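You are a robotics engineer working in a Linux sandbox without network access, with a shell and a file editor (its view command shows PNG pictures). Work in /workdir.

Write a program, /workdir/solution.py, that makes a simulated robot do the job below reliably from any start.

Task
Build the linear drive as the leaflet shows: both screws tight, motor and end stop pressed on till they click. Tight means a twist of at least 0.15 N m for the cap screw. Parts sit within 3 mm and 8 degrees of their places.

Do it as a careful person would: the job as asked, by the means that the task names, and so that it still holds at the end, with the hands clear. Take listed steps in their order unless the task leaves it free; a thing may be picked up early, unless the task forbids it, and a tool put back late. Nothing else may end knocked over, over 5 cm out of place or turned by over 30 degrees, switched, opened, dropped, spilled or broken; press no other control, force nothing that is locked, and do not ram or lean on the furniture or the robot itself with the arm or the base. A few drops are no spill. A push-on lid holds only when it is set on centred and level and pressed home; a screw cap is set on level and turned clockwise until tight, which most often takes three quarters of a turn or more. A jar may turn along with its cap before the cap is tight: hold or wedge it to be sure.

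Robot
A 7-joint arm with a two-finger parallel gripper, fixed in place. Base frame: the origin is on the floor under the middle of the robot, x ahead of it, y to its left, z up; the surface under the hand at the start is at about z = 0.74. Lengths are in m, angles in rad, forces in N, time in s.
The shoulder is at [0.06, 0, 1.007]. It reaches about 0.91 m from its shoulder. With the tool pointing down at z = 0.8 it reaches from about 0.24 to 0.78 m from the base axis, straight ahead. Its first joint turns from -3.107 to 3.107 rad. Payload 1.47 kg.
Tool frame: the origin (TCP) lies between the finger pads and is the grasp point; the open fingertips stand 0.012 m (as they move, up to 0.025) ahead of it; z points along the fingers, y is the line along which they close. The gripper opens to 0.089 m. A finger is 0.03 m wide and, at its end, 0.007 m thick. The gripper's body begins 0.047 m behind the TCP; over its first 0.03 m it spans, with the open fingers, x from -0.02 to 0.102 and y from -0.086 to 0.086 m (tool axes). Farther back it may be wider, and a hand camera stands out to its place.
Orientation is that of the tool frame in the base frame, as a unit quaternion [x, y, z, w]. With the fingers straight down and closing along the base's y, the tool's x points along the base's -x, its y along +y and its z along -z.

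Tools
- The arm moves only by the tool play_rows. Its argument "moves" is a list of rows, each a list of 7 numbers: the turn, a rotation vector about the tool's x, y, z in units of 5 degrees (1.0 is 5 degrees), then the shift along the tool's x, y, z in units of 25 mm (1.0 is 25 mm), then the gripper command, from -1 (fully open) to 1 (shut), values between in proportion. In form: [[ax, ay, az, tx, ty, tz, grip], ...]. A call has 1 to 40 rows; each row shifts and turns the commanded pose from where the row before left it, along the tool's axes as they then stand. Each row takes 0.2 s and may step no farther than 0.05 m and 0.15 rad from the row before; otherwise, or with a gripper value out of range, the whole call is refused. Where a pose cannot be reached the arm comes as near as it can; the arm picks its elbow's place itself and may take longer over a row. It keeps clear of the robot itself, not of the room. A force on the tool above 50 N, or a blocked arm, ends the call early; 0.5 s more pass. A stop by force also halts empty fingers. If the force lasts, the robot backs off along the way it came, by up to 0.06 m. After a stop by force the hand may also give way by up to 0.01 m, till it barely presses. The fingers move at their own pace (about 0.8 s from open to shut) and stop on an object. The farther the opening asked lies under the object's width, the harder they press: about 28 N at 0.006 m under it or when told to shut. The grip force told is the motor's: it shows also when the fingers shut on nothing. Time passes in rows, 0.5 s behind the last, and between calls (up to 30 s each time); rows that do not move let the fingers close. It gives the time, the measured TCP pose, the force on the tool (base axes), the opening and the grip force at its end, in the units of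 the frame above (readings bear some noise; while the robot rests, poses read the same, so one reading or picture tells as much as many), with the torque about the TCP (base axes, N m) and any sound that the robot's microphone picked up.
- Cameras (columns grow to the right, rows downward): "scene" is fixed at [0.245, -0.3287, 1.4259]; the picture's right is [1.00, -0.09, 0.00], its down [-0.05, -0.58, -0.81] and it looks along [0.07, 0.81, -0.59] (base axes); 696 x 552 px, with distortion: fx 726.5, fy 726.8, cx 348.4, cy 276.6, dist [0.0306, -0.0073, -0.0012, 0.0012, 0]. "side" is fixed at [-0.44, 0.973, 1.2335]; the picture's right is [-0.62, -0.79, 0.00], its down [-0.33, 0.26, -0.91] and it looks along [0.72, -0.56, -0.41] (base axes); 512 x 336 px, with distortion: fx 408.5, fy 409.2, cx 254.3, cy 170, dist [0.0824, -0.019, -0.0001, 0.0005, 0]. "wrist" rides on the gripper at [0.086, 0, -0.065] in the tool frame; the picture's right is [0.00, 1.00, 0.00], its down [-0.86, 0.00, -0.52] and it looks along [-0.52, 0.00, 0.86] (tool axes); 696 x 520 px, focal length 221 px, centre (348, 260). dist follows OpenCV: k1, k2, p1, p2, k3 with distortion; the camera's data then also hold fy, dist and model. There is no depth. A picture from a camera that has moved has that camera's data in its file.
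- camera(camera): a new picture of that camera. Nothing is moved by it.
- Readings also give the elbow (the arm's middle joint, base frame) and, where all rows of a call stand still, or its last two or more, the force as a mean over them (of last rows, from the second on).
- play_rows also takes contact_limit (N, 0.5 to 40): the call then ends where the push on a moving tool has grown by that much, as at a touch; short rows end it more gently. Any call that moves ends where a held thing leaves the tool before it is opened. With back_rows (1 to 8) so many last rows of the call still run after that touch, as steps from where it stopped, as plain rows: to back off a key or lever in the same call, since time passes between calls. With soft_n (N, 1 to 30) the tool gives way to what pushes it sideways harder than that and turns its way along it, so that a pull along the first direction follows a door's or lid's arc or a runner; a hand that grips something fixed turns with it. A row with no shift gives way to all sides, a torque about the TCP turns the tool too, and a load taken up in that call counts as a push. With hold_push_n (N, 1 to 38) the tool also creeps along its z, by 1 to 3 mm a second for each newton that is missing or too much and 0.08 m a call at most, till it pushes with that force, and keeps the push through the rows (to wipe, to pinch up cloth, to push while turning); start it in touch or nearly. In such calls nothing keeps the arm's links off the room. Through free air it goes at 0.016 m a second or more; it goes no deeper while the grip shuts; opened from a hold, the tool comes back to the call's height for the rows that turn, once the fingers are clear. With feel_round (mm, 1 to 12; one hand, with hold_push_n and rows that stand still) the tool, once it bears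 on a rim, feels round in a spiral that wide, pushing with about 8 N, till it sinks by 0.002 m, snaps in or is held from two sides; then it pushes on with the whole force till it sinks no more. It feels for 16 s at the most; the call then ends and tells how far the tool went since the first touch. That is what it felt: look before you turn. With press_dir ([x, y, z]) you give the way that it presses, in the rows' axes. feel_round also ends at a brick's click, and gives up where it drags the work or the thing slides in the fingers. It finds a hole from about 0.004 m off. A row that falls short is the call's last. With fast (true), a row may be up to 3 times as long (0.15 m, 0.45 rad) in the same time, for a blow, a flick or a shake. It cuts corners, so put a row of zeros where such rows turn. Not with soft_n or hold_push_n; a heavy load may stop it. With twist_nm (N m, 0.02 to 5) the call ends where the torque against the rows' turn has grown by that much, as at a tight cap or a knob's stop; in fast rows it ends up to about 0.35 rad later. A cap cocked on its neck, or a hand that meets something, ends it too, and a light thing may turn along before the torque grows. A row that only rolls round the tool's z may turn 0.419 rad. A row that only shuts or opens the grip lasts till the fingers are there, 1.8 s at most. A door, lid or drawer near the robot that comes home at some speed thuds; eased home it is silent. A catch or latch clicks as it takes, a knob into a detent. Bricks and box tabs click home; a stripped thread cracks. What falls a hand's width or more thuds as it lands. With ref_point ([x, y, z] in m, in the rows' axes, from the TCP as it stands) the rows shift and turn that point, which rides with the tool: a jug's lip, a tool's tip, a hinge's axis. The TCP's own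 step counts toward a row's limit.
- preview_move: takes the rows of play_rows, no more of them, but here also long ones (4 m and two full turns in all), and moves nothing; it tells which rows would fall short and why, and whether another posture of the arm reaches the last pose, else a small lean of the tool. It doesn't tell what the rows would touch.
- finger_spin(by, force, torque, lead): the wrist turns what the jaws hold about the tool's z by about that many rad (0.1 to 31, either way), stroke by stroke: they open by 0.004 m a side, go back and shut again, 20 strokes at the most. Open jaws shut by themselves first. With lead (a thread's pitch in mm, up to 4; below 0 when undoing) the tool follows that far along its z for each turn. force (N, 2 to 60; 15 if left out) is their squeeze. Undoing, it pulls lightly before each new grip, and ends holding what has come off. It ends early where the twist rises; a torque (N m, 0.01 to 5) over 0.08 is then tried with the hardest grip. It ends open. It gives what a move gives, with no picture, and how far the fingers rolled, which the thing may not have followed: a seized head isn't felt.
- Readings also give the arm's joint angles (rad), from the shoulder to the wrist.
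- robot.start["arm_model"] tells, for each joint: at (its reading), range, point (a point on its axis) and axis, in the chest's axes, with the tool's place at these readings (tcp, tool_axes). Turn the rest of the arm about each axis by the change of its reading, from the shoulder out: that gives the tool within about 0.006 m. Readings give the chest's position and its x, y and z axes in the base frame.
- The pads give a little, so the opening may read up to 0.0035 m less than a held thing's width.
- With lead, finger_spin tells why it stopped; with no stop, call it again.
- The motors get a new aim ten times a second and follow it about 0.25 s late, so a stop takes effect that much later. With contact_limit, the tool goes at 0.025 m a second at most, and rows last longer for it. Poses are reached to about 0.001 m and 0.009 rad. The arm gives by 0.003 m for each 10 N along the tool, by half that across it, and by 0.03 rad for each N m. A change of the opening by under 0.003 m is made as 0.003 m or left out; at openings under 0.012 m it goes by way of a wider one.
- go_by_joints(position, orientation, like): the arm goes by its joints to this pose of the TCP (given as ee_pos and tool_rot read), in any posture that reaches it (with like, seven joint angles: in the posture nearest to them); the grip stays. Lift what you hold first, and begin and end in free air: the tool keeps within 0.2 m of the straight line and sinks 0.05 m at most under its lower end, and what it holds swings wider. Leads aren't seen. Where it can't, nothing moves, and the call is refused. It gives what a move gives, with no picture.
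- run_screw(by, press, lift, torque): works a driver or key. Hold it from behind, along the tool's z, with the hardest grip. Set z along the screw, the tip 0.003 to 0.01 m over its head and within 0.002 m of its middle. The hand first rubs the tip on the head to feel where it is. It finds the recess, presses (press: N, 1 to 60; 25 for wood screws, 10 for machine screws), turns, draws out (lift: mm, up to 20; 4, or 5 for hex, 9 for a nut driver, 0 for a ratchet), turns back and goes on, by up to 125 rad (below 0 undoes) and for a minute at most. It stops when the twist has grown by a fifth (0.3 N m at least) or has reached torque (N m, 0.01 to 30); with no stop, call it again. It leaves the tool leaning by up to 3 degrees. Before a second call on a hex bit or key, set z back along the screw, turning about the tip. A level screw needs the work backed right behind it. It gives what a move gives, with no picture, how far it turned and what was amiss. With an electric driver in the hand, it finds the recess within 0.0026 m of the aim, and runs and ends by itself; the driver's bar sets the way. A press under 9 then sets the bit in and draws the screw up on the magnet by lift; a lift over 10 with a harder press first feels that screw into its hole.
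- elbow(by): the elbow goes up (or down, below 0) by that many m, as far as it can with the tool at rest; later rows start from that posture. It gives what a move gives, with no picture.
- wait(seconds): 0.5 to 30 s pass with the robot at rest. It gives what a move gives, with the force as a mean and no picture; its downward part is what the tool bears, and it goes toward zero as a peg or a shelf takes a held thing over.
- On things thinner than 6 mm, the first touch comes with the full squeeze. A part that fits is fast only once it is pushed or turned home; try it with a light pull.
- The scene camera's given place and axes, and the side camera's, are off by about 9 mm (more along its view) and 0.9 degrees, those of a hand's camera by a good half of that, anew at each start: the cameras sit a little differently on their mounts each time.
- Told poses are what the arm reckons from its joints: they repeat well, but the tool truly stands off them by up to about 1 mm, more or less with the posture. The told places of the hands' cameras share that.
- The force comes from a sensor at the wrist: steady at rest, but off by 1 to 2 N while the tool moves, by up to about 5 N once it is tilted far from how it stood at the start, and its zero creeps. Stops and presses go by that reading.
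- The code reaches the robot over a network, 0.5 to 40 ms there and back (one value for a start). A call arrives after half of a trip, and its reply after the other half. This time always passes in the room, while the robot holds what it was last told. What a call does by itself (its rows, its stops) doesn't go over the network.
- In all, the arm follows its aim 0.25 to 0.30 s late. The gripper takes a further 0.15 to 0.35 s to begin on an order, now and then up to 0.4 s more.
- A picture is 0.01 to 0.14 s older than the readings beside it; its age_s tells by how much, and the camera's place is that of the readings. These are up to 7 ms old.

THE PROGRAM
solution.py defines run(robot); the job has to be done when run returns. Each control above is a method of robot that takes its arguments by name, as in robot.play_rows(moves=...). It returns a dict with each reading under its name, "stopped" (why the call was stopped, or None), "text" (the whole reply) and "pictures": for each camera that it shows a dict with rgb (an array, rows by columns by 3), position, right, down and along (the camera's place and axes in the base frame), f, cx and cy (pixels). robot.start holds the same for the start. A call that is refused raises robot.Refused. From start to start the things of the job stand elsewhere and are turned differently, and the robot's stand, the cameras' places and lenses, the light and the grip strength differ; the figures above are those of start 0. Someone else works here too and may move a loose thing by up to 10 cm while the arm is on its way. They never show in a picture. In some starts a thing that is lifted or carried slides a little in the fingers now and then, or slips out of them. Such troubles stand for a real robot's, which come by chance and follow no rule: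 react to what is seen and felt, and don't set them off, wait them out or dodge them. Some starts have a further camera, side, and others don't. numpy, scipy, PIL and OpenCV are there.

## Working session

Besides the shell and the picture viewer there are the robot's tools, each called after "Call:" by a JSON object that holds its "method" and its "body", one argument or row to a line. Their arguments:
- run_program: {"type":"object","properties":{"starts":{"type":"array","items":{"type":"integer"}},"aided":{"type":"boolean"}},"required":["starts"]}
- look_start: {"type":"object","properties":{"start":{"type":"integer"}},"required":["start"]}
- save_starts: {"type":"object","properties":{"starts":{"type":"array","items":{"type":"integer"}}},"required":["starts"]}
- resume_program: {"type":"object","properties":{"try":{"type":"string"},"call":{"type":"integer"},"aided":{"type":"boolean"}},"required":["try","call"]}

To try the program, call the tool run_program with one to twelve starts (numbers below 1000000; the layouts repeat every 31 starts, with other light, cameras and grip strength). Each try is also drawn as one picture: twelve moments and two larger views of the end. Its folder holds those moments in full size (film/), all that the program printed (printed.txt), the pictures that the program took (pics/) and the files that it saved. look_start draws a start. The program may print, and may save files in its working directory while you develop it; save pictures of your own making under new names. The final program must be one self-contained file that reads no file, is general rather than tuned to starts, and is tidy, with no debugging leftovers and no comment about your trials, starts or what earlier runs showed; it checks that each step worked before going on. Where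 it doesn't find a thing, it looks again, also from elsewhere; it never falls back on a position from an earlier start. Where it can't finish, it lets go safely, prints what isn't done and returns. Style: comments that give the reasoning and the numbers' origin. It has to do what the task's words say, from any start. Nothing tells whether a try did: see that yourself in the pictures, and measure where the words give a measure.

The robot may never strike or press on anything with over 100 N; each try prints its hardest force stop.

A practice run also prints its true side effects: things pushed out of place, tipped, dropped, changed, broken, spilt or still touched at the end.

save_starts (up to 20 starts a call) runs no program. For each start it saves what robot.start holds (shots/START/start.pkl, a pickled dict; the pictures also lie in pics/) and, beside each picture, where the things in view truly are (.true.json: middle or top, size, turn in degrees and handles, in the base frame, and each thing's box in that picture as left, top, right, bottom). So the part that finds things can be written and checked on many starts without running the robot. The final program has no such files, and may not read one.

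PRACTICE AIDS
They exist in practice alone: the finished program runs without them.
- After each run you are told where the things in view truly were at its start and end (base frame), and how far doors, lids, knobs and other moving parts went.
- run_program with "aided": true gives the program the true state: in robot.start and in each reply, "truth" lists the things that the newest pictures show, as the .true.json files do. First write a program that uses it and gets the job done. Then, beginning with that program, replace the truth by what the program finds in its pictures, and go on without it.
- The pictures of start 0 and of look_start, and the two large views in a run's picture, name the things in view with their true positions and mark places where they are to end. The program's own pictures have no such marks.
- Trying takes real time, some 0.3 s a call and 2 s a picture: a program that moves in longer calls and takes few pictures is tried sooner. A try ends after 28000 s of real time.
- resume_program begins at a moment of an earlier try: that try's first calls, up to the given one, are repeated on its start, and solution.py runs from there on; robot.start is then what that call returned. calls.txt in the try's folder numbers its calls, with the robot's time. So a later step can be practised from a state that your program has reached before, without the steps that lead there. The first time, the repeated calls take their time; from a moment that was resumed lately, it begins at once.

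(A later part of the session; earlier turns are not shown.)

```bash
cd /workdir && cat src/f_work.py
```

```text
# ---------------------------------------------------------------- fetching parts, and mending mishaps

# Where parts can be held to move them out of a tight spot or to set them upright again.
PINCHES = {
    "black bearing": [Pinch(35, 0, 11)],
    "gear": [Pinch(33.8, 12, 23, (12.5, np.inf)), Pinch(74, 0, 12)],
    "pinion": [Pinch(19.6, 12, 24, (12.5, np.inf)), Pinch(39, 0, 12)],
    "spindle": [Pinch(16, 74, 86, (62, np.inf)), Pinch(16, 110, 150, (62, np.inf))],    # its weight acts at 80
    "cover": [Pinch(51.4, 5, 15, (5.5, np.inf), x=SPINDLE_AXIS), Pinch(44.6, 5, 11, (5.5, np.inf), x=PINION_AXIS)],
    "screw": [Pinch(13, 13, 21)],
    "key": [Pinch(18, 89, 105, yaws=(0, 180)), Pinch(76, 92, 102, yaws=(90, 270)), Pinch(6.4, 55, 80, (45, 85))],
    "orange bearing": [Pinch(42, 0, 12)],
    "ring": [Pinch(46, 0, 10)],
    "half nut": [Pinch(30, 0, 24, yaws=(0, 180), x=1.5), Pinch(14.9, 0, 24, yaws=(90, 270), x=7.5)],
    "carriage": [Pinch(40, 0, 33), Pinch(40, 22, 33, (21.7, np.inf)), Pinch(55, 13, 21, yaws=(0, 180))],
    "motor": [Pinch(37.2, 32, 60, (25, np.inf))],
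    "end stop": [Pinch(26, 0, 18)],
}
# Parts that would topple on the bench go into a socket: its stand, x, floor and depth in mm.
SOCKETS = {"spindle": ("spindle stand", 0, 5, 42), "key": ("key stand", 0, 4, 40), "motor": ("spindle stand", 70, 7.5, 16)}
SQUAT = ("black bearing", "orange bearing", "ring", "gear", "pinion", "end stop")      # these drop flat from 30 degrees
# A round of pictures: the camera's place in the housing's frame, yaw from the arm's bearing, lean.
ROUND = [(-0.3, -0.15, 70, 15), (-0.3, 0.08, 0, 25), (-0.1, 0.1, 20, 25), (-0.1, -0.12, 110, 0), (0, -0.02, 0, 25),
         (0.1, -0.12, -110, 0), (0.1, 0.1, -20, 25), (0.3, 0.08, 0, 25), (0.3, -0.15, -70, 15), (0, -0.17, 0, 30)]
# What is tried when a part catches: two rings of offsets, and turns to either side.
NUDGES = [np.zeros(3)] + [r * MM * heading(a) for r, n in ((0.9, 5), (1.8, 7)) for a in np.arange(n) * 4 * np.pi / n + r]
TWISTS = [0, 1, -1, 2, -2, 3, -3, 4, -4, 5, 0.5, -0.5, 1.5]
SLIDES = np.outer([2.2, 4.4, 6.6, 8.8], [MM, -MM]).ravel()      # along the pads, for a long part that has swung there
SPINDLE_FOOT = TABLE + 0.012


class Seat:
    """Where a part may go: places in the frame of a base thing, and how it gets in, in mm, degrees and N.

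    It comes down from rise over them, meets its mate at entry, and goes on with at most that push till it is short
    of them. A part with teeth or flats is turned in steps of twist if it catches. A threaded one passes the spindle.
    """

    def __init__(self, base, places, entry, rise=0, short=0, push=5, twist=0, threaded=False, play=4.5, slack=2.7):
        self.base, self.places, self.push, self.twist, self.threaded = base, places, push, twist * DEG, threaded
        self.play, self.slack = play * MM, slack * MM           # how far aside and how high a seated part may seem
        self.entry, self.rise, self.short = entry * MM, max(rise, entry + 12) * MM, short * MM

    @property
    def goals(self):
        return self.base.pose @ self.places

    def holds(self, thing):
        """Whether a thing sits here."""
        off = inv(self.goals) @ thing.pose
        turned = abs(yaw_of(off)).min() if thing.shape.period > 1 else 0
        return (norm(off[0, :2, 3]) < self.play and abs(off[0, 2, 3]) < self.slack
                and max(tilt_of(off[0]), turned) < self.play / 0.04)


class Work(Bench):
    """Finds parts, takes them to their seats, and puts right what goes wrong on the way."""

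    def __init__(self, robot):
        super().__init__(robot)
        self.housing = self.guide = None            # the guide is what the assembly's place is read from
        self.built = []
        self.lean = np.zeros(3)                     # how far the built-in spindle's axis strays for each m of height
        self.matches = []                           # what close looks have shown of the thing sought, with scores
        self.hints = []                             # poses that the thing in the hand may drop into
        self.failed = []                            # tool poses of grips that led to nothing
        self.moving = []                            # parts that were moved out of the way for the present one

    def the(self, name):
        return next(thing for thing in self.things if thing.name == name)

    def add(self, thing, fixed=False):
        thing.fixed = fixed
        self.things.append(thing)
        return thing

    def persist(self, attempt, count=16):
        """Call attempt till it gives something, each time with an empty hand and all things where they are known."""
        reason, self.failed = "nothing helped", []
        for _ in range(count):
            try:
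                if self.arm.laden:
                    self.put_aside()
                elif self.held:                     # it has slipped, and the fingers may have shut on the spindle
                    self.strayed.insert(0, self.let_go())
                while self.strayed:
                    self.look_again(self.strayed[0])
                if result := attempt():
                    return result
            except Trouble as trouble:
                print(f"Trying again: {trouble}.")
                reason = trouble
        raise Stuck(reason)

    # -- finding parts

    def high_view(self, place, turn, lean):
        """A shot from high over a place, or as near to it as the arm reaches; none if it can't."""
        bearing = self.arm.bearing(place)
        tool = tool_pose((0, 0, 1.0), bearing + turn * DEG, lean * DEG)
        places = place - np.outer(np.arange(12) * 0.02, heading(bearing))
        tools = shifted(tool, (places - apply(tool, self.mount[:3, 3])) * [1, 1, 0])
        cost, joints = self.rate(tools, self.arm.width + MM, 0)
        best = np.argmax(np.isfinite(cost))
        with contextlib.suppress(Trouble):
            if np.isfinite(cost[best]):
                self.travel(tools[best], joints[best])
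                return [self.shoot()]
        return []

    def look_round(self, aside=0.0):
        """Shots of the whole bench, from its nearer end on; aside shifts them all toward the robot and outward."""
        ends = [apply(self.housing.pose, (x, y, 0)) for x, y, *_ in (ROUND[0], ROUND[-2])]
        order = ROUND[::1 if np.argmin(norm(ends - self.arm.pose[:3, 3], axis=1)) == 0 else -1]
        return [shot for x, y, turn, lean in order
                for shot in self.high_view(apply(self.housing.pose, (x * (1 + 5 * aside), y - aside, 0)), turn, lean)]

    def look_closely(self, guess, likely=False):
        """The thing at about the place of this guess, however it lies; none if near shots don't show it there."""
        size = guess.shape.size
        self.add(guess, True)                       # to keep the hand off it
        shots = self.views(guess.middle, max(0.16, 1.25 * size), 3, (-20, 0, 20), skip=[guess])
        self.things.remove(guess)
        if shots:
            search = Search(guess.name, shots, self.things, guess.middle, max(0.015, size / 3), self.top)
            score, found = search.closely(guess.pose)
            score += 0.2 * (likely or guess.name == "spindle")  # a thread blurs the edges
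            self.socket(found)
            self.matches.append((score, found))
            found.checked = score > SURE - 0.05
            return found if found.checked else None

    def socket(self, thing):
        """If a thing's top is over its socket, it leans there about its foot, which pictures hardly show."""
        for seat in self.resting_places(thing) if thing.name in SOCKETS else ():
            foot, length = seat.goals[0, :3, 3], UP * thing.shape.high[2]
            axis = apply(thing.pose, length) - foot
            if norm(axis - length) < 0.015:
                yaw = yaw_of(seat.base.pose) + wrap(yaw_of(thing.pose) - yaw_of(seat.base.pose), np.pi)
                thing.pose = pose(foot, np.cross(UP, unit(axis))) @ upright((0, 0, 0), yaw)

    def seek(self, name, shots, centre, radius, tilts=(0, 90, 180)):
        """The thing in these shots, if they show it. All but sure matches on the bare bench get a closer look."""
        matches = Search(name, shots, self.things, centre, radius, self.top).roughly(stances(name, tilts))
        matches.sort(key=lambda match: 0.2 * (norm((match[1].middle - centre)[:2]) / radius) ** 2 - match[0])
        for score, guess in matches[:3]:
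            if score > SURE and guess.upright and guess.bottom < TABLE + MM and 180 not in tilts:
                settle(guess, shots, self.things, 2 * MM, spin=guess.shape.size < 0.1)
                return guess
            if score > 0.6 and (found := self.look_closely(guess, score > 1)):
                return found

    def find(self, name, looks):
        """Take these looks in turn till one shows the thing. Dark on dark scores little, so in the end the best fair
        match will do: the fingers will tell if it is wrong."""
        self.matches = [(0.85, None)]
        found = next(filter(None, (look() for look in looks)), None) or max(self.matches, key=lambda pair: pair[0])[1]
        if not found:
            raise Stuck(f"the {name} is nowhere to be seen")
        return found

    def look_again(self, thing):
        """Find a thing that has been moved or has fallen: where it may have dropped in, near by, then all round."""
        arm, last, name = self.arm, np.r_[thing.middle[:2], TABLE + 0.02], thing.name
        self.strayed.remove(thing)
        self.things.remove(thing)
        arm.rise(max(TABLE + thing.shape.size + 0.04 - arm.pose[2, 3], 0.03), 0.01, contact_limit=10)
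        hints = [hint for hint in self.hints if norm((apply(hint, thing.shape.middle) - last)[:2]) < 0.03]
        reach = 0.22 + 0.6 * thing.shape.size
        below = [Search(name, [], self.things, last, 0).rested(np.eye(4), last[None] + by)[0]
                 for by in (0, *0.035 * heading(np.arange(4) * np.pi / 2))]
        tries = [*[functools.partial(self.look_closely, Thing(name, hint)) for hint in hints],
                 lambda: self.seek(name, self.views(last, reach, 2, (25, 5)), last, 0.2),
                 lambda: self.look_closely(Thing(name, below[0])),      # white on metal, say, shows only by its edges
                 lambda: self.seek(name, self.look_round(), last, 0.6),
                 *[functools.partial(self.look_closely, Thing(name, where)) for where in below[1:]],
                 lambda: self.seek(name, self.look_round(0.06), last, 0.9)]
        found = self.find(name, tries)
        thing.pose, thing.checked, self.hints = found.pose, found.checked, []
        self.things.append(thing)

    def align(self, shots):
        """The housing has a millimetre of play in its nest: follow it, and with it all that is built in."""
        seen = Thing(self.guide.name, self.guide.pose)
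        others = self.others(self.guide) + ([Thing(self.held.name, self.arm.pose @ self.hold)] if self.held else [])
        share, count = fit(seen, shots, others, 1.5 * MM)
        change = seen.pose @ inv(self.guide.pose)
        if share > 0.5 and count > 100 and norm(seen.middle - self.guide.middle) < 2.5 * MM:
            for thing in self.built:
                thing.pose = change @ thing.pose

    # -- planning

    def plan(self, thing, choices, seat, then=0.0):
        """The cheapest way to take a thing to a seat with one of these Grips, or None; then adds to each place's cost."""
        best, goals = None, shifted(seat.goals, UP * seat.short)
        for (slack, dislike), grip in itertools.product([(SLACK, 0), (SLACK / 2, 1.5)], choices):
            if len(grip.tools) and not (best and best.cost < 2 + dislike):
                tools, opening = thing.pose @ grip.tools, grip.width + slack
                take, take_joints = self.rate(tools, opening, 0.05, [thing])
                take += dislike + grip.dislike + sum(norm(tools - failed, axis=(1, 2)) < 0.6 for failed in self.failed)
                ways = [way for way in np.argsort(take)[:40] if np.isfinite(take[way])]
                if ways:
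                    put, put_joints = self.rate(goals[:, None] @ grip.tools[ways], opening, seat.rise, [thing])
                    cost = put + take[ways] + np.c_[then] + 0.08 * abs(put_joints - take_joints[ways]).max(2)
                    place, i = np.unravel_index(np.argmin(cost), cost.shape)
                    if cost[place, i] < (best.cost if best else np.inf):
                        best = Way(cost[place, i], grip.width, opening, grip.tools[ways[i]], place,
                                   take_joints[ways[i]], put_joints[place, i])
        return best

    def suited(self, thing, choices, seat, count):
        """Of these Grips, the best few with which the hand has room at a seat."""
        goals, found = shifted(seat.goals, UP * seat.short)[:, None], []
        for width, tools, dislike in (grip for grip in choices if len(grip.tools)):
            cost = self.rate(goals @ tools, width + SLACK, seat.rise, [thing])[0].min(0) + dislike
            if best := [way for way in np.argsort(cost)[:count] if np.isfinite(cost[way])]:
                found.append(Grips(width, tools[best], cost[best]))
        return found

    def resting_places(self, thing, tilt=0.0):
        """Seats to leave a thing at, so tilted: its socket, or else spots with room round them, well within reach."""
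        if thing.name in SOCKETS and not tilt:
            stand, x, floor, depth = SOCKETS[thing.name]
            # The key goes back as it stood; once it has fallen, there is no telling its handle's ends apart.
            yaws = YAWS if thing.name != "key" else YAWS[::12 if tilt_of(thing.pose) > 1 else 24]
            return [Seat(self.the(stand), upright(np.array([x, 0, floor]) * MM, yaws * DEG), depth,
                         play=10, slack=depth / 4)]
        spots = apply(self.housing.pose, grid(np.arange(-0.44, 0.45, 0.02), np.arange(-0.24, 0.17, 0.02), [0]))
        reach = norm((spots - self.arm.pivots[0])[:, :2], axis=1)
        room = distance(self.others(thing), spots + UP * 3 * MM, 0.2) - thing.shape.size / 2
        worth = (np.minimum(room, 0.07) - 0.3 * abs(reach - 0.5) - 0.03 * norm(spots - thing.middle, axis=1)
                 + np.minimum(inside(self.top, spots), 0.12))
        chosen = []
        for i in np.argsort(-worth):
            if room[i] > 0.015 and len(chosen) < 6 and all(norm(spots[i] - other) > 0.06 for other in chosen):
                chosen.append(spots[i])
        axis = unit(np.cross(thing.pose[:3, 2], UP) + 1e-3 * thing.pose[:3, 1])     # its high side stays high
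        stance = Thing(thing.name, pose(turn=axis * (tilt_of(thing.pose) - tilt)) @ pose(turn=turn_of(thing.pose)))
        places = upright((0, 0, 0), YAWS * DEG) @ shifted(stance.pose, -np.r_[stance.middle[:2], stance.bottom])
        return [Seat(Thing("nest", pose(spot)), places, 20, slack=4.5) for spot in chosen]

    def shift(self, thing, wanted=()):
        """Set a thing down elsewhere, upright or nearer to that, and so that one of the wanted Grips can take it."""
        tilt = tilt_of(thing.pose)
        if thing.shape.period < 1 and tilt > 6 * DEG:           # of a round thing, call the high side x
            thing.pose = thing.pose @ upright((0, 0, 0), np.arctan2(thing.pose[2, 1], thing.pose[2, 0]))
        leans = {0.0: True, 30 * DEG: thing.name in SQUAT and tilt > 45 * DEG, 90 * DEG: tilt > 115 * DEG}
        leans.setdefault(min(tilt, 100 * DEG), tilt > 6 * DEG)  # at least into the open, as it lies
        for lean in filter(leans.get, leans):
            seats = self.resting_places(thing, lean)
            choices = [pinch.grips(thing, seats[0].goals[0]) for pinch in PINCHES[thing.name]] if seats else []
            for seat in seats:
                then = np.min([(self.rate(seat.goals[:, None] @ grip.tools, grip.width + SLACK, 0.05, [thing])[0]
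                                + grip.dislike).min(1) for grip in wanted], 0) if wanted else 0.0
                if way := self.plan(thing, choices, seat, then):
                    self.fetch(thing, way, seat)
                    self.place(way, seat)
                    if tilt > 6 * DEG:              # it may have toppled or rolled
                        self.strayed.append(thing)
                    return
            wanted = self.suited(thing, choices, seats[0], 40) if seats and not lean and thing.name not in SQUAT else ()
        self.clear_way(thing, [Grips(grip.width, thing.pose @ grip.tools, 0) for grip in choices], 0.05)

    def clear_way(self, thing, choices, rise):
        """Move a loose part aside that keeps the hand from all of these poses; they are Grips in the base frame."""
        loose = [t for t in self.others(thing) if not t.fixed and t.name not in ("key", "spindle")]
        for width, tools, _ in choices:
            cost = self.rate(tools, width + SLACK, rise, [thing, *loose])[0] if len(tools) else [np.inf]
            for other in loose if np.isfinite(cost).any() else ():
                rest = [t for t in loose if t is not other]
                if np.isinf(self.rate(tools[[np.argmin(cost)]], width + SLACK, rise, [thing, *rest])[0][0]):
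                    if other not in self.moving:
                        self.moving.append(other)
                        return self.shift(other)
        self.lose(thing, f"the hand has no room for the {thing.name}")

    # -- moving parts

    def fetch(self, thing, way, seat):
        self.failed.append(thing.pose @ way.tool)
        self.hints = [thing.pose]
        self.pick(thing, way)
        self.hints.append(seat.goals[way.place])

    def place(self, way, seat, finish=None):
        """Take the held part to a seat and leave it there; gives the shots taken as the hand withdraws."""
        arm = self.arm
        self.travel(shifted(seat.goals[way.place] @ inv(self.hold), UP * seat.rise), way.put)
        shot = self.check_hold()
        if seat.base is self.housing:
            self.align([shot])
        self.insert(seat, way.place)
        if finish:
            finish()
        self.let_go()
        shots = [self.shoot()]
        arm.rise(max(seat.rise, 0.04) + 0.01, 5 * MM, contact_limit=8)
        return shots + [self.shoot()]

    def hover(self, tools, opening, rise, parts, dislike=0.0):
        """Bring the empty fingers, that far open, to rise over the best of these poses at built-in parts; gives it."""
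        cost, joints = self.rate(tools, opening, rise, parts)
        if np.isinf(cost).all():
            self.clear_way(parts[0], [Grips(opening - SLACK, tools, 0)], rise)
            raise Trouble(f"the hand had no room at the {parts[0].name}")
        best = np.argmin(cost + dislike)
        self.arm.grip(opening)
        self.travel(shifted(tools[best], UP * rise), joints[best])
        self.expect(self.arm.home_in(shifted(tools[best], UP * rise)))
        return tools[best]

    def put_aside(self):
        """Set the held part down as it is held."""
        for seat in self.resting_places(self.held):
            cost, joints = self.rate(seat.goals @ inv(self.hold), self.opening, seat.rise)
            if np.isfinite(cost).any():
                best = np.argmin(cost + 0.08 * abs(joints - self.arm.joints).max(1))
                self.hints, thing = [seat.goals[best]], self.held
                self.place(Way(0, 0, 0, None, best, None, joints[best]), seat)
                self.strayed.append(thing)
                return
        raise Stuck(f"there is no room to set the {self.held.name} down")

    def insert(self, seat, place):
        """Lower the held part into a seat by feel. If it catches, it is lifted off and tried a little differently."""
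        arm, goal = self.arm, seat.goals[place]
        along = heading(yaw_of(goal @ inv(self.hold)))
        nudges = [NUDGES[0], *np.outer(SLIDES, along), *NUDGES[1:]] if "stand" in seat.base.name else NUDGES

        def tool(height):
            lean = self.lean * (goal[2, 3] + height - SPINDLE_FOOT) * (seat.threaded and height > slow)
            turned = goal @ upright((0, 0, 0), TWISTS[twist] * seat.twist)
            return shifted(turned, UP * height + nudges[nudge] + lean) @ inv(self.hold)

        def height_now():
            return (arm.pose @ self.hold)[2, 3] - goal[2, 3]

        slow, end, nudge, twist = seat.entry + 4 * MM, seat.short - (1.5 * MM if seat.short else seat.slack), 0, 0
        while nudge < len(nudges) and twist < len(TWISTS):
            self.expect(arm.home_in(tool(height_now()), self.hold[:3, 3], contact_limit=12))
            if height_now() < slow + 2 * MM or not (arm.line(tool(slow), 5 * MM, contact_limit=4)
                                                    or arm.home_in(tool(slow), self.hold[:3, 3], contact_limit=6)):
                arm.rise(end - height_now(), MM if seat.push < 4 else 2 * MM, contact_limit=seat.push)
            if height_now() >= seat.short + seat.slack:
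                self.check_hold()
            if height_now() < seat.short + seat.slack:
                return
            if seat.twist and height_now() < seat.entry - 6 * MM:       # it is in its bore, but the flats don't meet
                twist += 1
            else:
                nudge += 1
                twist = nudge % 5 * (seat.entry < 0.02)
            self.expect(arm.rise(3 * MM))
        raise Trouble(f"the {self.held.name} won't go home")

    def inspect(self, thing, seat, shots):
        """Whether these shots show a part in its seat; if they don't, it is looked for."""
        self.align(shots)
        tries = [Thing(thing.name, shifted(thing.pose, UP * high * MM)) for high in (0, 4)]
        shares = [fit(seen, shots, self.others(thing), 2 * MM, free=(1, 1, 1, 0, 0, thing.shape.period > 0))[0]
                  for seen in tries]
        share, seen = shares[0], tries[int(shares[1] > shares[0] + 0.05)]
        if share > 0.45 and seat.holds(seen) and thing not in self.strayed:
            return True
        self.strayed = [thing, *(other for other in self.strayed if other is not thing)]
        self.hints = [thing.pose]
        self.look_again(thing)
        return thing.checked and seat.holds(thing)

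    def install(self, name, seat, choices, midway=None, finish=None):
        """Fetch a part with one of these Grips and leave it in a seat; midway and finish are done while it is held."""
        def attempt():
            loose = [t for t in self.things if t.name == name and not t.fixed]
            for thing in loose if not (midway or finish) else ():
                if thing.checked and seat.holds(thing):         # it has slipped right into place
                    return thing
            ways = [self.plan(t, choices, seat) if tilt_of(t.pose) < 6 * DEG else None for t in loose]
            thing, way = min(zip(loose, ways), key=lambda pair: pair[1].cost if pair[1] else 99 + tilt_of(pair[0].pose))
            if not way:
                return self.prepare(thing, choices, seat)
            self.fetch(thing, way, seat)
            if midway:
                midway()
            shots = self.place(way, seat, finish)
            thing.pose = shifted(thing.pose, UP * (seat.goals[0, 2, 3] - thing.pose[2, 3]))
            return self.inspect(thing, seat, shots) and thing

        self.moving = []
        thing = self.persist(attempt)
        thing.pose, thing.fixed = seat.goals[np.argmin(abs(yaw_of(inv(seat.goals) @ thing.pose)))], True
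        self.built += [thing] * (seat.base is self.housing)
        return thing

    def prepare(self, thing, choices, seat):
        """No grip suits both where a part is and its seat: make room at the seat, or move the part."""
        if wanted := self.suited(thing, choices, seat, 6):
            self.shift(thing, wanted)
        else:
            goals = shifted(seat.goals, UP * seat.short)[:, None]
            self.clear_way(thing, [Grips(g.width, (goals @ g.tools).reshape(-1, 4, 4), 0) for g in choices], seat.rise)
```

```bash
cd /workdir && cat src/g_job.py; cat dev.py x2.py build.py lg.py mock.py
```

```text
# ---------------------------------------------------------------- the job

OVER_SPINDLE = (-38, -30, -46)      # leans at which the spindle passes behind the hand
# How each part is held to build it in; a second entry is a second choice.
GRIPS = {
    "black bearing": [grips(35, 6, (0, 12, -12), bite=2)],
    "gear": [grips(33.8, 14, (0, 15, 30, -15), bite=2)],
    "pinion": [grips(19.6, 17, (0, 12, -12), bite=2)],
    "spindle": [grips(16, 142, (0, 15, 30))],
    "cover": [grips(44.6, 5.7, (0,), (-39, 39), x=PINION_AXIS, ahead=26)],
    "screw": [grips(13, 13.8, (0, 15, 30, -15), bite=2)],
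    "key": [grips(18, 86, (0,), (0, 180))],
    "orange bearing": [grips(42, 3, OVER_SPINDLE, bite=0.7)],
    "ring": [grips(46, 1.5, OVER_SPINDLE)],
    "far half nut": [grips(30, 3, OVER_SPINDLE, (180,), ahead=9),
                     grips(29, 3, OVER_SPINDLE, (162, 198), ahead=9, dislike=1.5)],
    "near half nut": [grips(30, 3, OVER_SPINDLE, (0,), ahead=20),
                      grips(29, 3, OVER_SPINDLE, (-18, 18), ahead=20, dislike=1.5)],
    "carriage": [grips(40, 22.5, OVER_SPINDLE, bite=2)],
    "motor": [grips(37.2, 50, (0, -15, -30, 15))],
    "end stop": [grips(26, 5, (0, 15, 30, -15, -30))],
}
# Plain and big parts are looked for first, so that their colours can't be taken for another part's.
LOOSE = ("cover", "gear", "motor", "ring", "carriage", "pinion", "end stop", "orange bearing", "black bearing",
         "half nut", "half nut", "screw", "screw")
SPINDLE_TOP, DOWEL_TOP = 192, 55                    # mm over the bench
STROKE = 306 * DEG                                  # five flats of the key and its play; the wrist has 350 degrees
TORQUE = 0.3                                        # N m: twice what the task calls tight


class Job(Work):
    """The steps of the leaflet. Seats are in the housing's frame: x toward the pinion, z from the bench."""

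    def seat(self, x, y, z, entry, yaws=YAWS, **how):
        rise = (SPINDLE_TOP + 8 if how.get("threaded") else DOWEL_TOP + 12) - z
        return Seat(self.housing, upright(np.array([x, y, z]) * MM, np.array(yaws) * DEG), entry, rise, **how)

    def build_in(self, name, *place, **how):
        return self.install(name, self.seat(*place, **how), GRIPS[name])

    # -- finding everything

    def find_housing(self):
        """The housing and a shot from over it. The leaflet can look much like it, so two shots have to agree."""
        pictures, shoulder = self.robot.start["pictures"], self.arm.pivots[0]
        bearing = self.arm.bearing(self.arm.pose[:3, 3])
        sweep = (shoulder + 0.42 * heading(bearing + turn) for turn in itertools.cycle((0, 0.6, -0.6, 1.2, -1.2)))

        def matches(shots):
            return Search("housing in its nest", shots, [], shoulder, 0.8).roughly() if shots else []

        first = (matches([self.shoot(pictures["wrist"])])
                 + matches([Shot(pictures["scene"], camera_pose(pictures["scene"]), np.eye(4))]))
        place = max((guess.middle for _, guess in first), default=None,
                    key=lambda place: sum(score ** 2 for score, other in first if norm(other.middle - place) < 0.04))
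        for _ in range(10):
            place = next(sweep) if place is None else place
            shots = self.high_view(place, 0, 25)
            found = next((guess for score, guess in matches(shots) if score > 0.9), None)
            if found and norm(found.middle - place) < 0.07:
                return Thing("housing", found.pose), shots
            place = found and found.middle
        raise Stuck("the housing is nowhere to be seen")

    def survey(self):
        self.arm.grip(0)
        housing, shots = self.find_housing()
        self.housing = self.guide = housing
        shots += self.look_round()
        self.mount = calibrate(housing, shots, [], 0.016)
        self.top = bench_top(shots, housing.middle)
        self.built = [self.add(housing, True)]
        self.add(Thing("nest", housing.pose), True)
        facing = [upright((0, 0, 0), yaw_of(housing.pose) + turn * DEG) for turn in range(-30, 31, 6)]
        for score, leaflet in Search("leaflet", shots, self.things, apply(housing.pose, (0, 0.3, 0)), 0.3).roughly(facing)[:1]:
            if score > 0.7:
                self.add(leaflet, True)
        for name in ("key", "spindle"):
            stand, _, floor, _ = SOCKETS[name]
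            stand = self.add(self.locate(stand, shots), True)
            self.add(Thing(name, shifted(stand.pose, UP * floor * MM)))
        self.floor = TABLE + 0.06                   # about as high as the motor, till all parts are known
        for name in LOOSE:
            self.add(self.locate(name, shots))
        self.floor = TABLE
        # Near and slanted shots tell a shift of the camera from a turn of it.
        close = self.views(apply(housing.pose, (0, 0, 0.046)), 0.15, 6, (5, 35, -25))
        self.mount = calibrate(housing, close + shots, self.others(housing), 3 * MM)
        for thing in self.others(housing):
            if thing.name in LOOSE or "stand" in thing.name:
                settle(thing, close + shots, self.others(thing), 2 * MM)

    def locate(self, name, shots):
        centre = self.housing.middle
        return self.find(name, [lambda: self.seek(name, shots, centre, 0.6, (0, 80) if name == "screw" else (0,)),
                                lambda: self.seek(name, self.look_round(0.06), centre, 0.8),
                                lambda: self.seek(name, self.views(centre, 0.24, 4), centre, 0.25)])

    # -- the steps

    def gears(self):
        gear = self.build_in("gear", SPINDLE_AXIS, 0, 22, 3)
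        self.measure_gear(gear, 2)
        # A gap of the pinion must meet the gear's nearest tooth; the gear has twice as many.
        local = inv(self.housing.pose) @ gear.pose
        tooth = wrap(yaw_of(local), np.pi / 14) + local[1, 3] / 0.035
        self.build_in("pinion", PINION_AXIS, 0, 22, 12, (np.arange(14) + 0.5) * 360 / 14 - 2 * tooth / DEG, twist=5)

    def measure_gear(self, gear, count):
        """The gear lies loose in its pocket till the spindle is in."""
        shots = self.views(gear.middle, 0.14, count, (20, 5), skip=[gear])
        self.align(shots)
        settle(gear, shots, self.others(gear), 3 * MM)
        return shots

    def spindle(self):
        gear = self.the("gear")
        shots = self.measure_gear(gear, 3)
        hub = Thing("gear hub", gear.pose)
        settle(hub, shots, self.others(gear), MM, spin=True)
        flats = yaw_of(inv(self.housing.pose) @ hub.pose) / DEG
        self.build_in("spindle", SPINDLE_AXIS, 0, 12, 34, flats + np.arange(0, 360, 60), twist=6, slack=7.5)
        self.measure_spindle()

    def measure_spindle(self):
        """Till the upper bearing is in, the spindle leans by a degree or so about its foot."""
        spindle = self.the("spindle")
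        shots = self.views(apply(spindle.pose, (0, 0, 0.15)), 0.2, 2, (5, 20), skip=[spindle])
        self.align(shots)
        foot = spindle.pose[:3, 3]
        seen = Thing("spindle", pose(foot, np.cross(UP, self.lean)))
        fit(seen, shots, self.others(spindle), 4 * MM, free=(1, 1, 0, 1, 1, 0))
        self.lean = unit(apply(seen.pose, (0, 0, 0.18)) - foot) * [1, 1, 0]

    def cover(self):
        self.guide = self.build_in("cover", 0, 0, 46.7, 8, [0], threaded=True)

    def screws(self):
        loose = [thing for thing in self.built if thing.name == "screw"]

        def tighten_all():
            hold = self.hold
            while loose:
                self.tighten(loose[0], hold)
                loose.pop(0)

        self.install("key", self.resting_places(self.the("key"))[0], GRIPS["key"], tighten_all)
        self.measure_spindle()

    def tighten(self, screw, hold):
        """Run a screw down with the held key, in strokes of the wrist. It goes down by 7 mm, 1.25 mm for each turn.

        A key that rests on the head drags a loose screw along, and drops 4.5 mm into it when the flats meet. The
        push is light: rubbing it about, as run_screw does, would swing this long key in the fingers.
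        """
        arm, home = self.arm, self.housing.pose[2, 3] + 0.060
        head = apply(screw.pose, (0, 0, 0.021))
        start = tool_pose((0, 0, 0), arm.bearing(head) + STROKE / 2)

        def tip():
            return apply(arm.pose, self.hold[:3, 3])

        def over(place):
            return shifted(start, place - apply(start, self.hold[:3, 3]))

        def roll(angle, rows, **options):
            return arm.play([[0, 0, angle / rows / (5 * DEG), 0, 0, 0]] * rows + [np.zeros(6)],
                            ref_point=self.hold[:3, 3].tolist(), **options)

        def turn(angle, rows):
            return "torque" in (roll(angle, rows, hold_push_n=5, twist_nm=TORQUE) or "")

        self.travel(over(head + UP * 0.025), self.rate(over(head)[None], arm.width, 0.03)[1][0])
        self.hints = [shifted(arm.pose @ self.hold, -UP * 0.028)]
        self.align([self.check_hold()])
        head = aim = apply(screw.pose, (0, 0, 0.021))
        last, misses = np.inf, 0
        for _ in range(20):                         # seven strokes do it if the key is in for all of them
            if norm((self.hold - hold)[:3, 3]) > 1.2 * MM or misses > 7:        # its stand will set it straight again
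                break
            self.expect(arm.home_in(over(aim + UP * 3 * MM + NUDGES[misses]), self.hold[:3, 3], contact_limit=8))
            arm.rise(-0.02, 2 * MM, contact_limit=3)
            touched = tip()
            # Near home it turns slowly, as a stop takes effect late. The hand then springs back: try the twist again.
            stopped = turn(STROKE, 27 if min(last, touched[2]) < home + 1.5 * MM else 13) and turn(0.36, 12)
            ended = tip()
            roll(-3 * DEG, 1)                       # the key sticks as long as it bears on the flats
            arm.rise(head[2] + 3 * MM - ended[2], 4 * MM)
            self.check_hold()
            if stopped and ended[2] < home - MM and norm((ended - head)[:2]) < 4 * MM:
                screw.pose = shifted(screw.pose, UP * (home - head[2]))
                return
            misses, last = misses + (ended[2] > last - 0.3 * MM), ended[2]
            if touched[2] - 3 * MM > last > home - 6.5 * MM and norm((ended - head)[:2]) < 3 * MM:     # it dropped in
                aim, misses = np.r_[ended[:2], head[2]], 0
            roll(wrap(-yaw_of(inv(start) @ arm.pose) + STROKE / 2) - STROKE / 2, 14)
        raise Trouble("the key has slid in the fingers or misses the screw, which is not tight")

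    def orange_bearing(self):
        """It is set on lightly, as a hard touch on the spindle's shoulder would cock it, and let go before the pads
        meet the cover. It may then stay on the cover's rim, 5 mm high: the fingertips rub it round till it sinks."""
        arm = self.arm
        bearing = self.build_in("orange bearing", SPINDLE_AXIS, 0, 56, 17, short=3, push=3, threaded=True, slack=7)
        _, tools, dislike = grips(32, 12, OVER_SPINDLE, ahead=0)
        spiral = np.diff(heading(np.arange(37) * np.pi / 6) * np.linspace(0, 3 * MM, 37)[:, None], axis=0)
        pushes = itertools.count(9, 4)

        def press():
            home = self.hover(bearing.pose @ tools, 0.032, 0.135, [bearing], dislike)
            arm.line(shifted(home, UP * 0.012), 5 * MM, contact_limit=4)
            arm.line(shifted(home, -UP * 3 * MM), MM, contact_limit=6)
            if 2 * MM < (arm.pose - home)[2, 3] < 0.012:
                axes = arm.pose[:3, :3]
                arm.play(np.c_[0 * spiral, spiral @ axes / 0.025], hold_push_n=next(pushes),
                         press_dir=(-UP @ axes).tolist())
            high = (arm.pose - home)[2, 3]
            arm.rise(0.135, 5 * MM, contact_limit=8)
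            if abs(high) > 2 * MM:
                raise Trouble("the orange bearing is not home")
            return True

        self.persist(press, 4)
        self.lean = np.zeros(3)

    def half_nuts(self):
        """Each is set on the ring a little off the thread, where the fingers have room; then both are squeezed on."""
        sides, nuts = {90: (4, "far half nut"), -90: (-2, "near half nut")}, {}

        def seat(yaw, off):
            return self.seat(SPINDLE_AXIS, off, 78, 2, [yaw], threaded=True, play=10)

        def attempt():
            for yaw, (off, grip) in sides.items():
                if yaw not in nuts:
                    nuts[yaw] = self.install("half nut", seat(yaw, off), GRIPS[grip])
            shut, shots = self.squeeze(list(nuts.values()))
            for yaw, nut in list(nuts.items()):
                if shut:
                    nut.pose = seat(yaw, 0).goals[0]
                elif not self.inspect(nut, seat(yaw, sides[yaw][0]), shots):
                    nut.fixed = False
                    self.built.remove(nuts.pop(yaw))
            return shut

        self.persist(attempt, 4)

    def squeeze(self, nuts):
        """Close the fingers round both half nuts; tells whether these then measure their 30 mm, and gives shots."""
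        arm, centre = self.arm, self.seat(SPINDLE_AXIS, 0, 78, 2, [0]).goals[0]
        tools = centre @ grips(30, 2, OVER_SPINDLE, (0, 180, 15, -15, 165, 195)).tools
        tool, shut = self.hover(tools, 0.052, 0.12, nuts, np.repeat([0, 1], [6, 12])), False
        if not arm.line(tool, 5 * MM, contact_limit=4):
            for _ in range(3):                      # as they close on the thread they may turn: turn them back
                for opening in (0.038, 0.032, 0.024):
                    arm.grip(opening)
                shut = 0.027 < arm.width < 0.031
                turn = np.clip(seam(self.shoot(), centre), -0.2, 0.2) if shut else 0
                if abs(turn) > 3 * DEG:
                    arm.line(centre @ upright((0, 0, 0), -turn) @ inv(centre) @ arm.pose, contact_limit=12)
                arm.grip(0.04)
                if abs(turn) <= 3 * DEG or arm.line(tool, contact_limit=4):
                    break
        shots = [self.shoot()]
        arm.rise(0.12, 5 * MM, contact_limit=8)
        return shut, shots + [self.shoot()]

    def press_on(self, name, seat, force):
        """Set a part on and press it till its catch is heard: in the fingers, and if they slide, with their tips."""
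        arm = self.arm

        def press(force):
            for push in (force, force + 6):
                if "snap" not in arm.heard:
                    arm.play([np.zeros(6)] * 15, hold_push_n=push)
            arm.play([np.zeros(6)] * 10, hold_push_n=1)
            return "snap" in arm.heard

        def with_tips():
            top = apply(part.pose, (0, 0, part.shape.high[2])) + UP * seat.short
            self.hover(tool_pose(top + UP * (fingertip(0) + 2 * MM), YAWS * DEG), MM, 0.015, [part])
            arm.rise(-0.019 - seat.short, 2 * MM, contact_limit=4)
            clicked = press(30)
            arm.rise(0.04)
            if not clicked:
                raise Trouble(f"the {name} has not clicked")
< truncated lines 288-362 >
...ime() - t, tag=s.tag, last=s.last), s.f); s.f.flush()
            return out
        return call
# ---- dev logging
import traceback as _tb
_N={'small black ball bearing':'black bearing','white gear wheel':'gear','brass pinion':'pinion','short threaded spindle':'spindle','blue housing cover':'cover','large orange ball bearing':'orange bearing','red buffer ring':'ring','bronze half nut':'half nut','green nut carriage':'carriage','cap screw':'screw','yellow end stop':'end stop','black motor':'motor','gear housing':'housing','tee handled hex key':'key'}
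def _err(job,name,where,t=None):
    seen=getattr(job.robot,'seen',None) or []
    c=[t for t in seen if _N.get(t['name'])==name]
    if not c: return '(unseen)'
    sh=SHAPES[name];m=apply(where,{'housing':(0,0,.0299)}.get(name,sh.middle))
    t=min(c,key=lambda t:norm(t['centre']-m));d=(m-t['centre'])*1e3
    dy=np.degrees(wrap(yaw_of(where)-np.radians(t['yaw']),sh.period)) if sh.period else 0
    return '(%.1f %.1f %.1f|%.0f tilt %.0f/%s)'%(*d,dy,np.degrees(tilt_of(where)),t.get('tilt'))
def _T(job): return '%d %.0fs'%(job.robot.n,job.robot.last['time_s'])
def _wrap(cls,name,after=None,before=None):
    f=getattr(cls,name)
    def g(s,*a,**k):
        if before: before(s,*a,**k)
        try: r=f(s,*a,**k)
        except (Trouble,Stuck) as e:
            if not getattr(e,'logged',0): log('   !!',_T(s) if hasattr(s,'robot') else '',name,repr(e));e.logged=1
            raise
        if after: after(s,r,*a,**k)
        return r
    setattr(cls,name,g)
_fit0=fit;_lastfit=[0,0]
def fit(*a,**k):
    r=_fit0(*a,**k);_lastfit[:]=r;return r
_settle0=settle;_lastsettle=[0]
def settle(*a,**k):
    _lastsettle[0]=_settle0(*a,**k);return _lastsettle[0]
_wrap(Search,'roughly',lambda s,r,*a:s.radius<.5 or not r or r[0][0]<SURE and 1 and log('   rough',s.name,[(round(float(a),2),t.middle.round(3).tolist()) for a,t in r[:3]]))
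_wrap(Search,'closely',lambda s,r,*a:log('   closely',s.name,'%.2f'%r[0],r[1].middle))
def _b_install(s,name,*a,**k): s.robot.tag=name;log(_T(s),'INSTALL',name)
_wrap(Work,'install',before=_b_install)
def _lean(w): return np.degrees(np.arcsin(w[2,0]))
def _b_pick(s,t,way):
    w=t.pose@way.tool;log(' ',_T(s),'pick',t.name,t.middle,'w %.0f lean %.0f cost %.1f'%(way.width*1e3,_lean(w),way.cost))
_wrap(Bench,'pick',lambda s,r,t,*a,**k:log('   picked w %.4f F %.0f err'%(s.arm.width,s.arm.reply['finger_force']),_err(s,t.name,t.pose),'share %.2f'%_lastsettle[0]),_b_pick)
def _b_ch(s): s._h=s.hold
def _a_ch(s,r):
    d=s.hold@inv(s._h);log('   ',_T(s),'hold err',_err(s,s.held.name,s.arm.pose@s.hold),'' if np.allclose(d,np.eye(4)) else 'SLID %s %.1f'%((s.hold-s._h)[:3,3]*1e3,turn_of(d)[1]/DEG))
_wrap(Bench,'check_hold',_a_ch,_b_ch)
_wrap(Work,'insert',lambda s,r,seat,p:log('   ',_T(s),'inserted h %.1f'%(1e3*((s.arm.pose@s.hold)[2,3]-seat.goals[p,2,3])),'lean %.0f'%_lean(s.arm.pose),'guide',_err(s,s.guide.name,s.guide.pose)))
def _b_la(s,t): log('  ',_T(s),'LOOK AGAIN',t.name,t.middle,'lastfit %.2f %d'%tuple(_lastfit),_err(s,t.name,t.pose))
_wrap(Work,'look_again',lambda s,r,t:log('  ',_T(s),'found',t.name,t.middle,_err(s,t.name,t.pose)),_b_la)
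_wrap(Work,'inspect',lambda s,r,t,seat,*a:log('    inspect',r,'%.2f'%_lastfit[0],'seat',_err(s,t.name,seat.goals[np.argmin(abs(yaw_of(inv(seat.goals)@t.pose)))])))
_wrap(Job,'measure_gear',lambda s,r,g,*a:log('    gear',_err(s,'gear',g.pose)))
_wrap(Job,'measure_spindle',lambda s,r:log('    spindle',_err(s,'spindle',pose(s.the('spindle').pose[:3,3],np.cross(UP,s.lean)))))
_wrap(Work,'shift',before=lambda s,t,*a:log('  SHIFT',t.name))
_wrap(Work,'clear_way',before=lambda s,t,*a:log('  CLEAR WAY',t.name))
_wrap(Work,'put_aside',before=lambda s:log('  PUT ASIDE',s.held.name))
_wrap(Job,'press_on',lambda s,r,*a:log('    click',s.arm.heard.split()))
_seam0=seam
def seam(*a):
    r=_seam0(*a);log('    seam %.1f'%(r/DEG),[t['yaw'] for t in _R[0].seen or [] if 'half' in t['name']],'housing %.0f'%(yaw_of(a[1])/DEG));return r
_R=[0]
_wrap(Job,'squeeze',lambda s,r,*a:log('    squeeze',r[0]))
_wrap(Job,'tighten',lambda s,r,t,h:log('   ',_T(s),'tight',_err(s,'screw',t.pose)))
_wrap(Job,'orange_bearing',lambda s,r:log('    patted',_err(s,'orange bearing',s.the('orange bearing').pose)))
_wrap(Bench,'travel');_wrap(Work,'place');_wrap(Work,'persist')
_play0=Arm.play
def _play(s,rows,**o):
    if 'press_dir' in o:
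        a=s.pose;r=_play0(s,rows,**o);log('      RUB',(s.pose-a)[:3,3]*1e3,s.force,r);return r
    if 'twist_nm' not in o: return _play0(s,rows,**o)
    a=s.pose;r=_play0(s,rows,**o);t=o['ref_point']
    log('      stroke',s.robot.n,len(rows),'from',(apply(a,t)*1e3).round(1),'to',(apply(s.pose,t)*1e3).round(1),'yaw %.0f'%(yaw_of(inv(a)@s.pose)/DEG),'T',s.reply['ft_torque'][2],s.reply.get('heard') or '',(r or '')[:40]);return r
Arm.play=_play
_note0=Arm.note
def _note(s,reply):
    if 'turned' in reply: log('      screw:',reply['stopped'],'turned %.1f z %.4f w %.4f'%(reply['turned'] or 0,reply['ee_pos'][2],reply['gripper_width']))
    return _note0(s,reply)
Arm.note=_note
def _a_survey(s,r):
    log(_T(s),'surveyed; mount',(inv(s.told_mount)@s.mount)[:3,3]*1e3,turn_of(inv(s.told_mount)@s.mount)/DEG)
    s.robot.seen=list(s.robot.all.values())
    log('   ',*[t.name[:4]+_err(s,t.name,t.pose).split('|')[0] for t in s.things if t.name in _N.values()])
_wrap(Job,'survey',_a_survey)
_shoot0=Bench.shoot
def _shoot(s,picture=None):
    n=len(s.strayed);r=_shoot0(s,picture)
    for t in getattr(s.robot,'seen',None) or []: s.robot.all[(t['name'],tuple(t['centre']))]=t
    for t in s.strayed[n:]: log('    STRAYED',t.name,_err(s,t.name,t.pose))
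    return r
Bench.shoot=_shoot
if globals().get('SKIP_TIGHTEN'): Job.tighten=lambda s,screw,h:None
import glob as _gl
def _dump(j,step):
    ix=lambda t:j.things.index(t) if t in j.things else None
    st=dict(step=step,n=j.robot.n,time=j.robot.last['time_s'],ee=list(j.robot.last['ee_pos']),things=[(t.name,t.pose,t.fixed,t.checked) for t in j.things],housing=ix(j.housing),guide=ix(j.guide),built=[ix(t) for t in j.built],
        strayed=[ix(t) for t in j.strayed],plain={k:getattr(j,k) for k in('mount','told_mount','top','floor','lean')},arm={k:getattr(j.arm,k) for k in('opening',)},start={k:v for k,v in j.robot.start.items() if k in('arm_model','chest position')},last=j.robot.last)
    _pk.dump(st,open('state_%d.pkl'%j.robot.n,'wb'));log('STEP',j.robot.n,step)
def _find_state(r):
    if not r.start['time_s']: return None
    for f in sorted(_gl.glob('/workdir/runs/*/state_*.pkl'),reverse=True):
        st=_pk.load(open(f,'rb'))
        if abs(st['time']-r.start['time_s'])<(3 if globals().get('LOOSE_MATCH') else 1.0) and norm(np.array(st['ee'])-r.start['ee_pos'])<4e-4 and f.split('/')[-2].split('start')[1].split('_')[0]==_os.getcwd().split('start')[1].split('_')[0]: log('resumed',f);return st
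    raise SystemExit('no state %s %s'%(r.start['time_s'],r.start['ee_pos']))
_init0=Job.__init__
def _init(j,r):
    j.st=st=_find_state(r)
    if st:
        r.n=st['n'];r.start={**st['last'],**st['start'],**r.start};r.last=r.start
        if 'wrist' not in (r.start.get('pictures') or {}): r.start['pictures']={'wrist':dict(position=[0,0,0],right=[1,0,0],down=[0,1,0],along=[0,0,1])}
    _init0(j,r)
    if st:
        j.things=[]
        for n,p,f,c in st['things']: j.add(Thing(n,p),f).checked=c
        j.housing,j.guide=j.things[st['housing']],j.things[st['guide']];j.built=[j.things[i] for i in st['built']];j.strayed=[j.things[i] for i in st['strayed']]
        j.__dict__.update(st['plain']);j.arm.__dict__.update(st['arm'])
Job.__init__=_init
_steps0=Job.steps
def _steps(j):
    out={};S=_steps0(j);names=list(S)
    def mk(n):
        def f():
            if j.housing: _dump(j,n)
            if n==globals().get('STOP_AT'): raise SystemExit
            try: return S[n]()
            except Exception as e:
                if not isinstance(e,(Trouble,Stuck)): log(_tb.format_exc())
                else: log('STUCK',repr(e))
                raise
        return f
    return {n:mk(n) for n in names[names.index(j.st['step']) if j.st else 0:]}
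Job.steps=_steps
_run0=run
def run(robot):
    r=_R[0]=Rec(robot);r.all={};r.seen=None
    try: _run0(r)
    except SystemExit as e: print('exit',e)
    except Exception: log(_tb.format_exc());print(_tb.format_exc()[-300:])
    import resource
    log('END',r.n,r.last['time_s'],'cpu %.0f'%_tm.process_time(),'MB',resource.getrusage(0).ru_maxrss//1024)
import sys,glob
src=''.join(open(f).read() for f in sorted(glob.glob('/workdir/src/*.py')))
open('/workdir/sol.py','w').write(src)
extra=''.join(open('/workdir/'+f).read() for f in sys.argv[1:])
open('/workdir/solution.py','w').write(src+('\n\n'+extra if extra else ''))
# condensed logs: python lg.py RUN
import sys,glob,re
for d in sorted(glob.glob(f'/workdir/runs/{sys.argv[1]}_start*'),key=lambda d:int(d.split('start')[1])):
    print('==',d.split('/')[-1]);cur='';sc=[]
    for l in open(d+'/log.txt'):
        l=l.rstrip()
        if 'INSTALL' in l: cur=l;t0=int(l.split()[0]);continue
        if 'screw:' in l: sc.append(('T' if 'twist' in l else 'n' if 'recess' in l else '-' if 'None' in l else l.split('screw:')[1].split('turned')[0])+l.split('turned')[1].split()[0]);continue
        if ' tight ' in l: print('   ',' '.join(sc),l.strip());sc=[];continue
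        show=any(k in l for k in('!!','LOOK','found','SHIFT','CLEAR','ASIDE','STRAYED','SLID','False','END','Trace','Error','File','closely','DROP','seam','MOVE','RUB','patted'))
        m=re.search(r'err \((\S+) (\S+) (\S+)\|(\S+)',l)
        if m and 'hold' in l and (max(abs(float(x)) for x in m.groups()[:3])>2 or abs(float(m.group(4)))>6): show=True
        if ' cost ' in l and float(l.split('cost')[1])>2.5: show=True
        if 'click' in l and 'snap' not in l: show=True
        if ' cost ' in l: tp=int(l.split()[0])
        if 'inserted' in l and 'key' not in cur and int(l.split()[0])-tp>42: show=True;l+=' calls %d'%(int(l.split()[0])-tp)
        if show:
            if cur and not cur.startswith('~'): print(cur);cur='~'+cur
            print(l[:170])
# kinematic smoke test of the whole flow on true layouts (no pictures, no contacts)
from vz import *
import sol,sys,time,traceback
class Fake:
    class Refused(Exception): pass
    def __init__(s,n): s.start=st.start(n)
class MArm(Arm):
    n=0
    def _go(s,T):
        j,c=s.solve(T[None],s.joints);s.joints=j[0];s.pose=T;s.n+=1
        if not np.isfinite(c[0]): s.bad=getattr(s,'bad',0)+1
    def play(s,rows,**o): s.heard+='snap ' if 'hold_push_n' in o else ''
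    def line(s,T,step=0,**o): s._go(shifted(T,UP*.003) if o.get('contact_limit')==6 and step==MM else T)
    def jump(s,j): s.joints=j;s.pose=s.chain(j[None])[0][0];s.n+=1
    def grip(s,o): s.opening=o;s.width=max(o,s.next if o<.03 else 0)
    next=0
class L:
    def __init__(s,*a): pass
    def follow(s,h,shot): return h
class Sh: 
    def __init__(s,c): s.camera=c
class MJob(Job):
    def shoot(s,p=None): return Sh(s.arm.pose@s.mount)
    def pick(s,t,way):
        s.out.append('%s%s:%.1f'%('>' if s.sh else '',t.name[:4],way.cost));s.arm.next=way.width;Job.pick(s,t,way);s.arm.next=0
    def look_again(s,t):
        s.strayed.remove(t)
        if t.name in SQUAT and .1<tilt_of(t.pose)<.7: t.pose=upright([*t.middle[:2],TABLE])
        t.checked=True
    def inspect(s,*a): return True
    def tighten(s,screw,h): pass
    sh=0
    def shift(s,t,*a):
        s.sh+=1
        try: Job.shift(s,t,*a)
        finally: s.sh-=1
    def squeeze(s,n):
        s.arm.next=.029;r=Job.squeeze(s,n);s.arm.next=0;return r
    def insert(s,seat,place): s.arm.line(shifted(seat.goals[place],UP*seat.short)@inv(s.hold))
    def measure_spindle(s): pass
sol.fit=lambda *a,**k:(1,200);sol.settle=lambda *a,**k:1;sol.Likeness=L;sol.seam=lambda *a:0
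SCR=pickle.load(open('scr.pkl','rb'));LEAF=pickle.load(open('leaf.pkl','rb'))
for k,p in LEAF.items():
    if p[0,0]<0: LEAF[k]=p@pose((0,.153,0),(0,0,np.pi))
def world(n):
    j=MJob(Fake(n));j.arm=MArm(j.robot);j.out=[];T=st.truth(n);TT=true_things(T);H=true_H(TT);j.floor=TABLE
    j.housing=j.guide=j.add(Thing('housing',H),True);j.add(Thing('nest',H),True);j.built=[j.housing]
    for nm,p in (('spindle stand',(.16,.06,0)),('spindle',(.16,.06,.005)),('key stand',(.255,-.035,0)),('key',(.255,-.035,.004))): j.add(Thing(nm,H@pose(p)),'stand' in nm)
    j.add(Thing('leaflet',H@LEAF[n]),True)
    for t in TT:
        if t.name in LOOSE and not any(o.name==t.name and norm(o.middle-t.middle)<.005 for o in j.things):
            if t.t['tilt']>30:
                t.pose=pose(t.t['centre'])@upright((0,0,0),np.radians(t.t['yaw']))@pose(turn=(0,np.radians(t.t['tilt']),0))@pose(-t.shape.middle);t.pose=shifted(t.pose,UP*(TABLE-t.bottom))
            if t.t['tilt']>30 and n in SCR: t.pose=SCR[n]
            j.add(t)
    for name in LOOSE:
        if sum(t.name==name for t in j.things)<LOOSE.count(name): j.out.append('(no %s)'%name);j.add(Thing(name,H@pose((-.05-.06*len(j.out),-.2,0))))
    j.top=ConvexHull(apply(H,grid([-.64,.64],[-.26,.44],[0]))[:,:2])
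    return j
if __name__=='__main__':
  for n in eval(sys.argv[1]):
    j=world(n);t0=time.time();sol.print=lambda *a:j.out.append('['+a[0][14:]+']')
    try:
        for name,step in list(j.steps().items())[1:]: step()
    except (Stuck,Trouble) as e: j.out.append('STUCK '+name+str(e))
    except Exception: j.out.append(traceback.format_exc())
    print(n,*[o for o in dict.fromkeys(j.out) if not(o[-4]==':' and o[0]!='>' and float(o[-3:])<2)],'| %.0fs'%(time.time()-t0),getattr(j.arm,'bad',''),flush=True)
def why(j,tools,opening,skip=(),rise=.05):
    q,c=j.arm.solve(tools);pts,berth=j.outline(opening)
    for T,qq,cc in zip(tools,q,c):
        o=[]
        for t in j.others(*skip):
            r=min((distance([t],apply(shifted(T,UP*h),pts),.02)-berth).min() for h in np.linspace(0,rise,3))
            if r<.002: o.append('%s %.0f'%(t.name,r*1e3))
        print('  yaw %4.0f tilt %3.0f ik %.1f floor %.1f'%(yaw_of(inv(j.housing.pose)@T)/DEG,180-tilt_of(T)/DEG,cc,1e3*(apply(T,pts)[:,2]-berth-TABLE).min()),o,'rate %.1f'%j.rate(T[None],opening,rise,skip)[0][0])
def plot(j,f='v/m.png'):
    im=np.full((560,1000,3),230,np.uint8);px=lambda p:np.int32(apply(inv(j.housing.pose),p)[...,:2]*[1000,-1000]+[500,300])
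    for t in j.things:
        for h in t.shape.hulls: cv2.polylines(im,[cv2.convexHull(px(apply(t.pose,h)))],True,(0,0,0),1,cv2.LINE_AA)
        cv2.putText(im,t.name[:6],tuple(map(int,px(t.middle))),0,.4,(0,0,255),1)
    for r in (.3,.5,.7): cv2.circle(im,tuple(map(int,px(j.arm.pivots[0]))),int(r*1000),(200,150,0),1)
    return im
def from_state(f):
    s=pickle.load(open(f,'rb'));n=int(f.split('start')[1].split('/')[0])%31;j=MJob(Fake(n));j.arm=MArm(j.robot);j.out=[];j.things=[]
    for nm,p,fx,c in s['things']: j.add(Thing(nm,p),fx).checked=c
    j.housing,j.guide=j.things[s['housing']],j.things[s['guide']];j.built=[j.things[i] for i in s['built']];j.__dict__.update(s['plain']);j.arm.note(s['last']);return j
```

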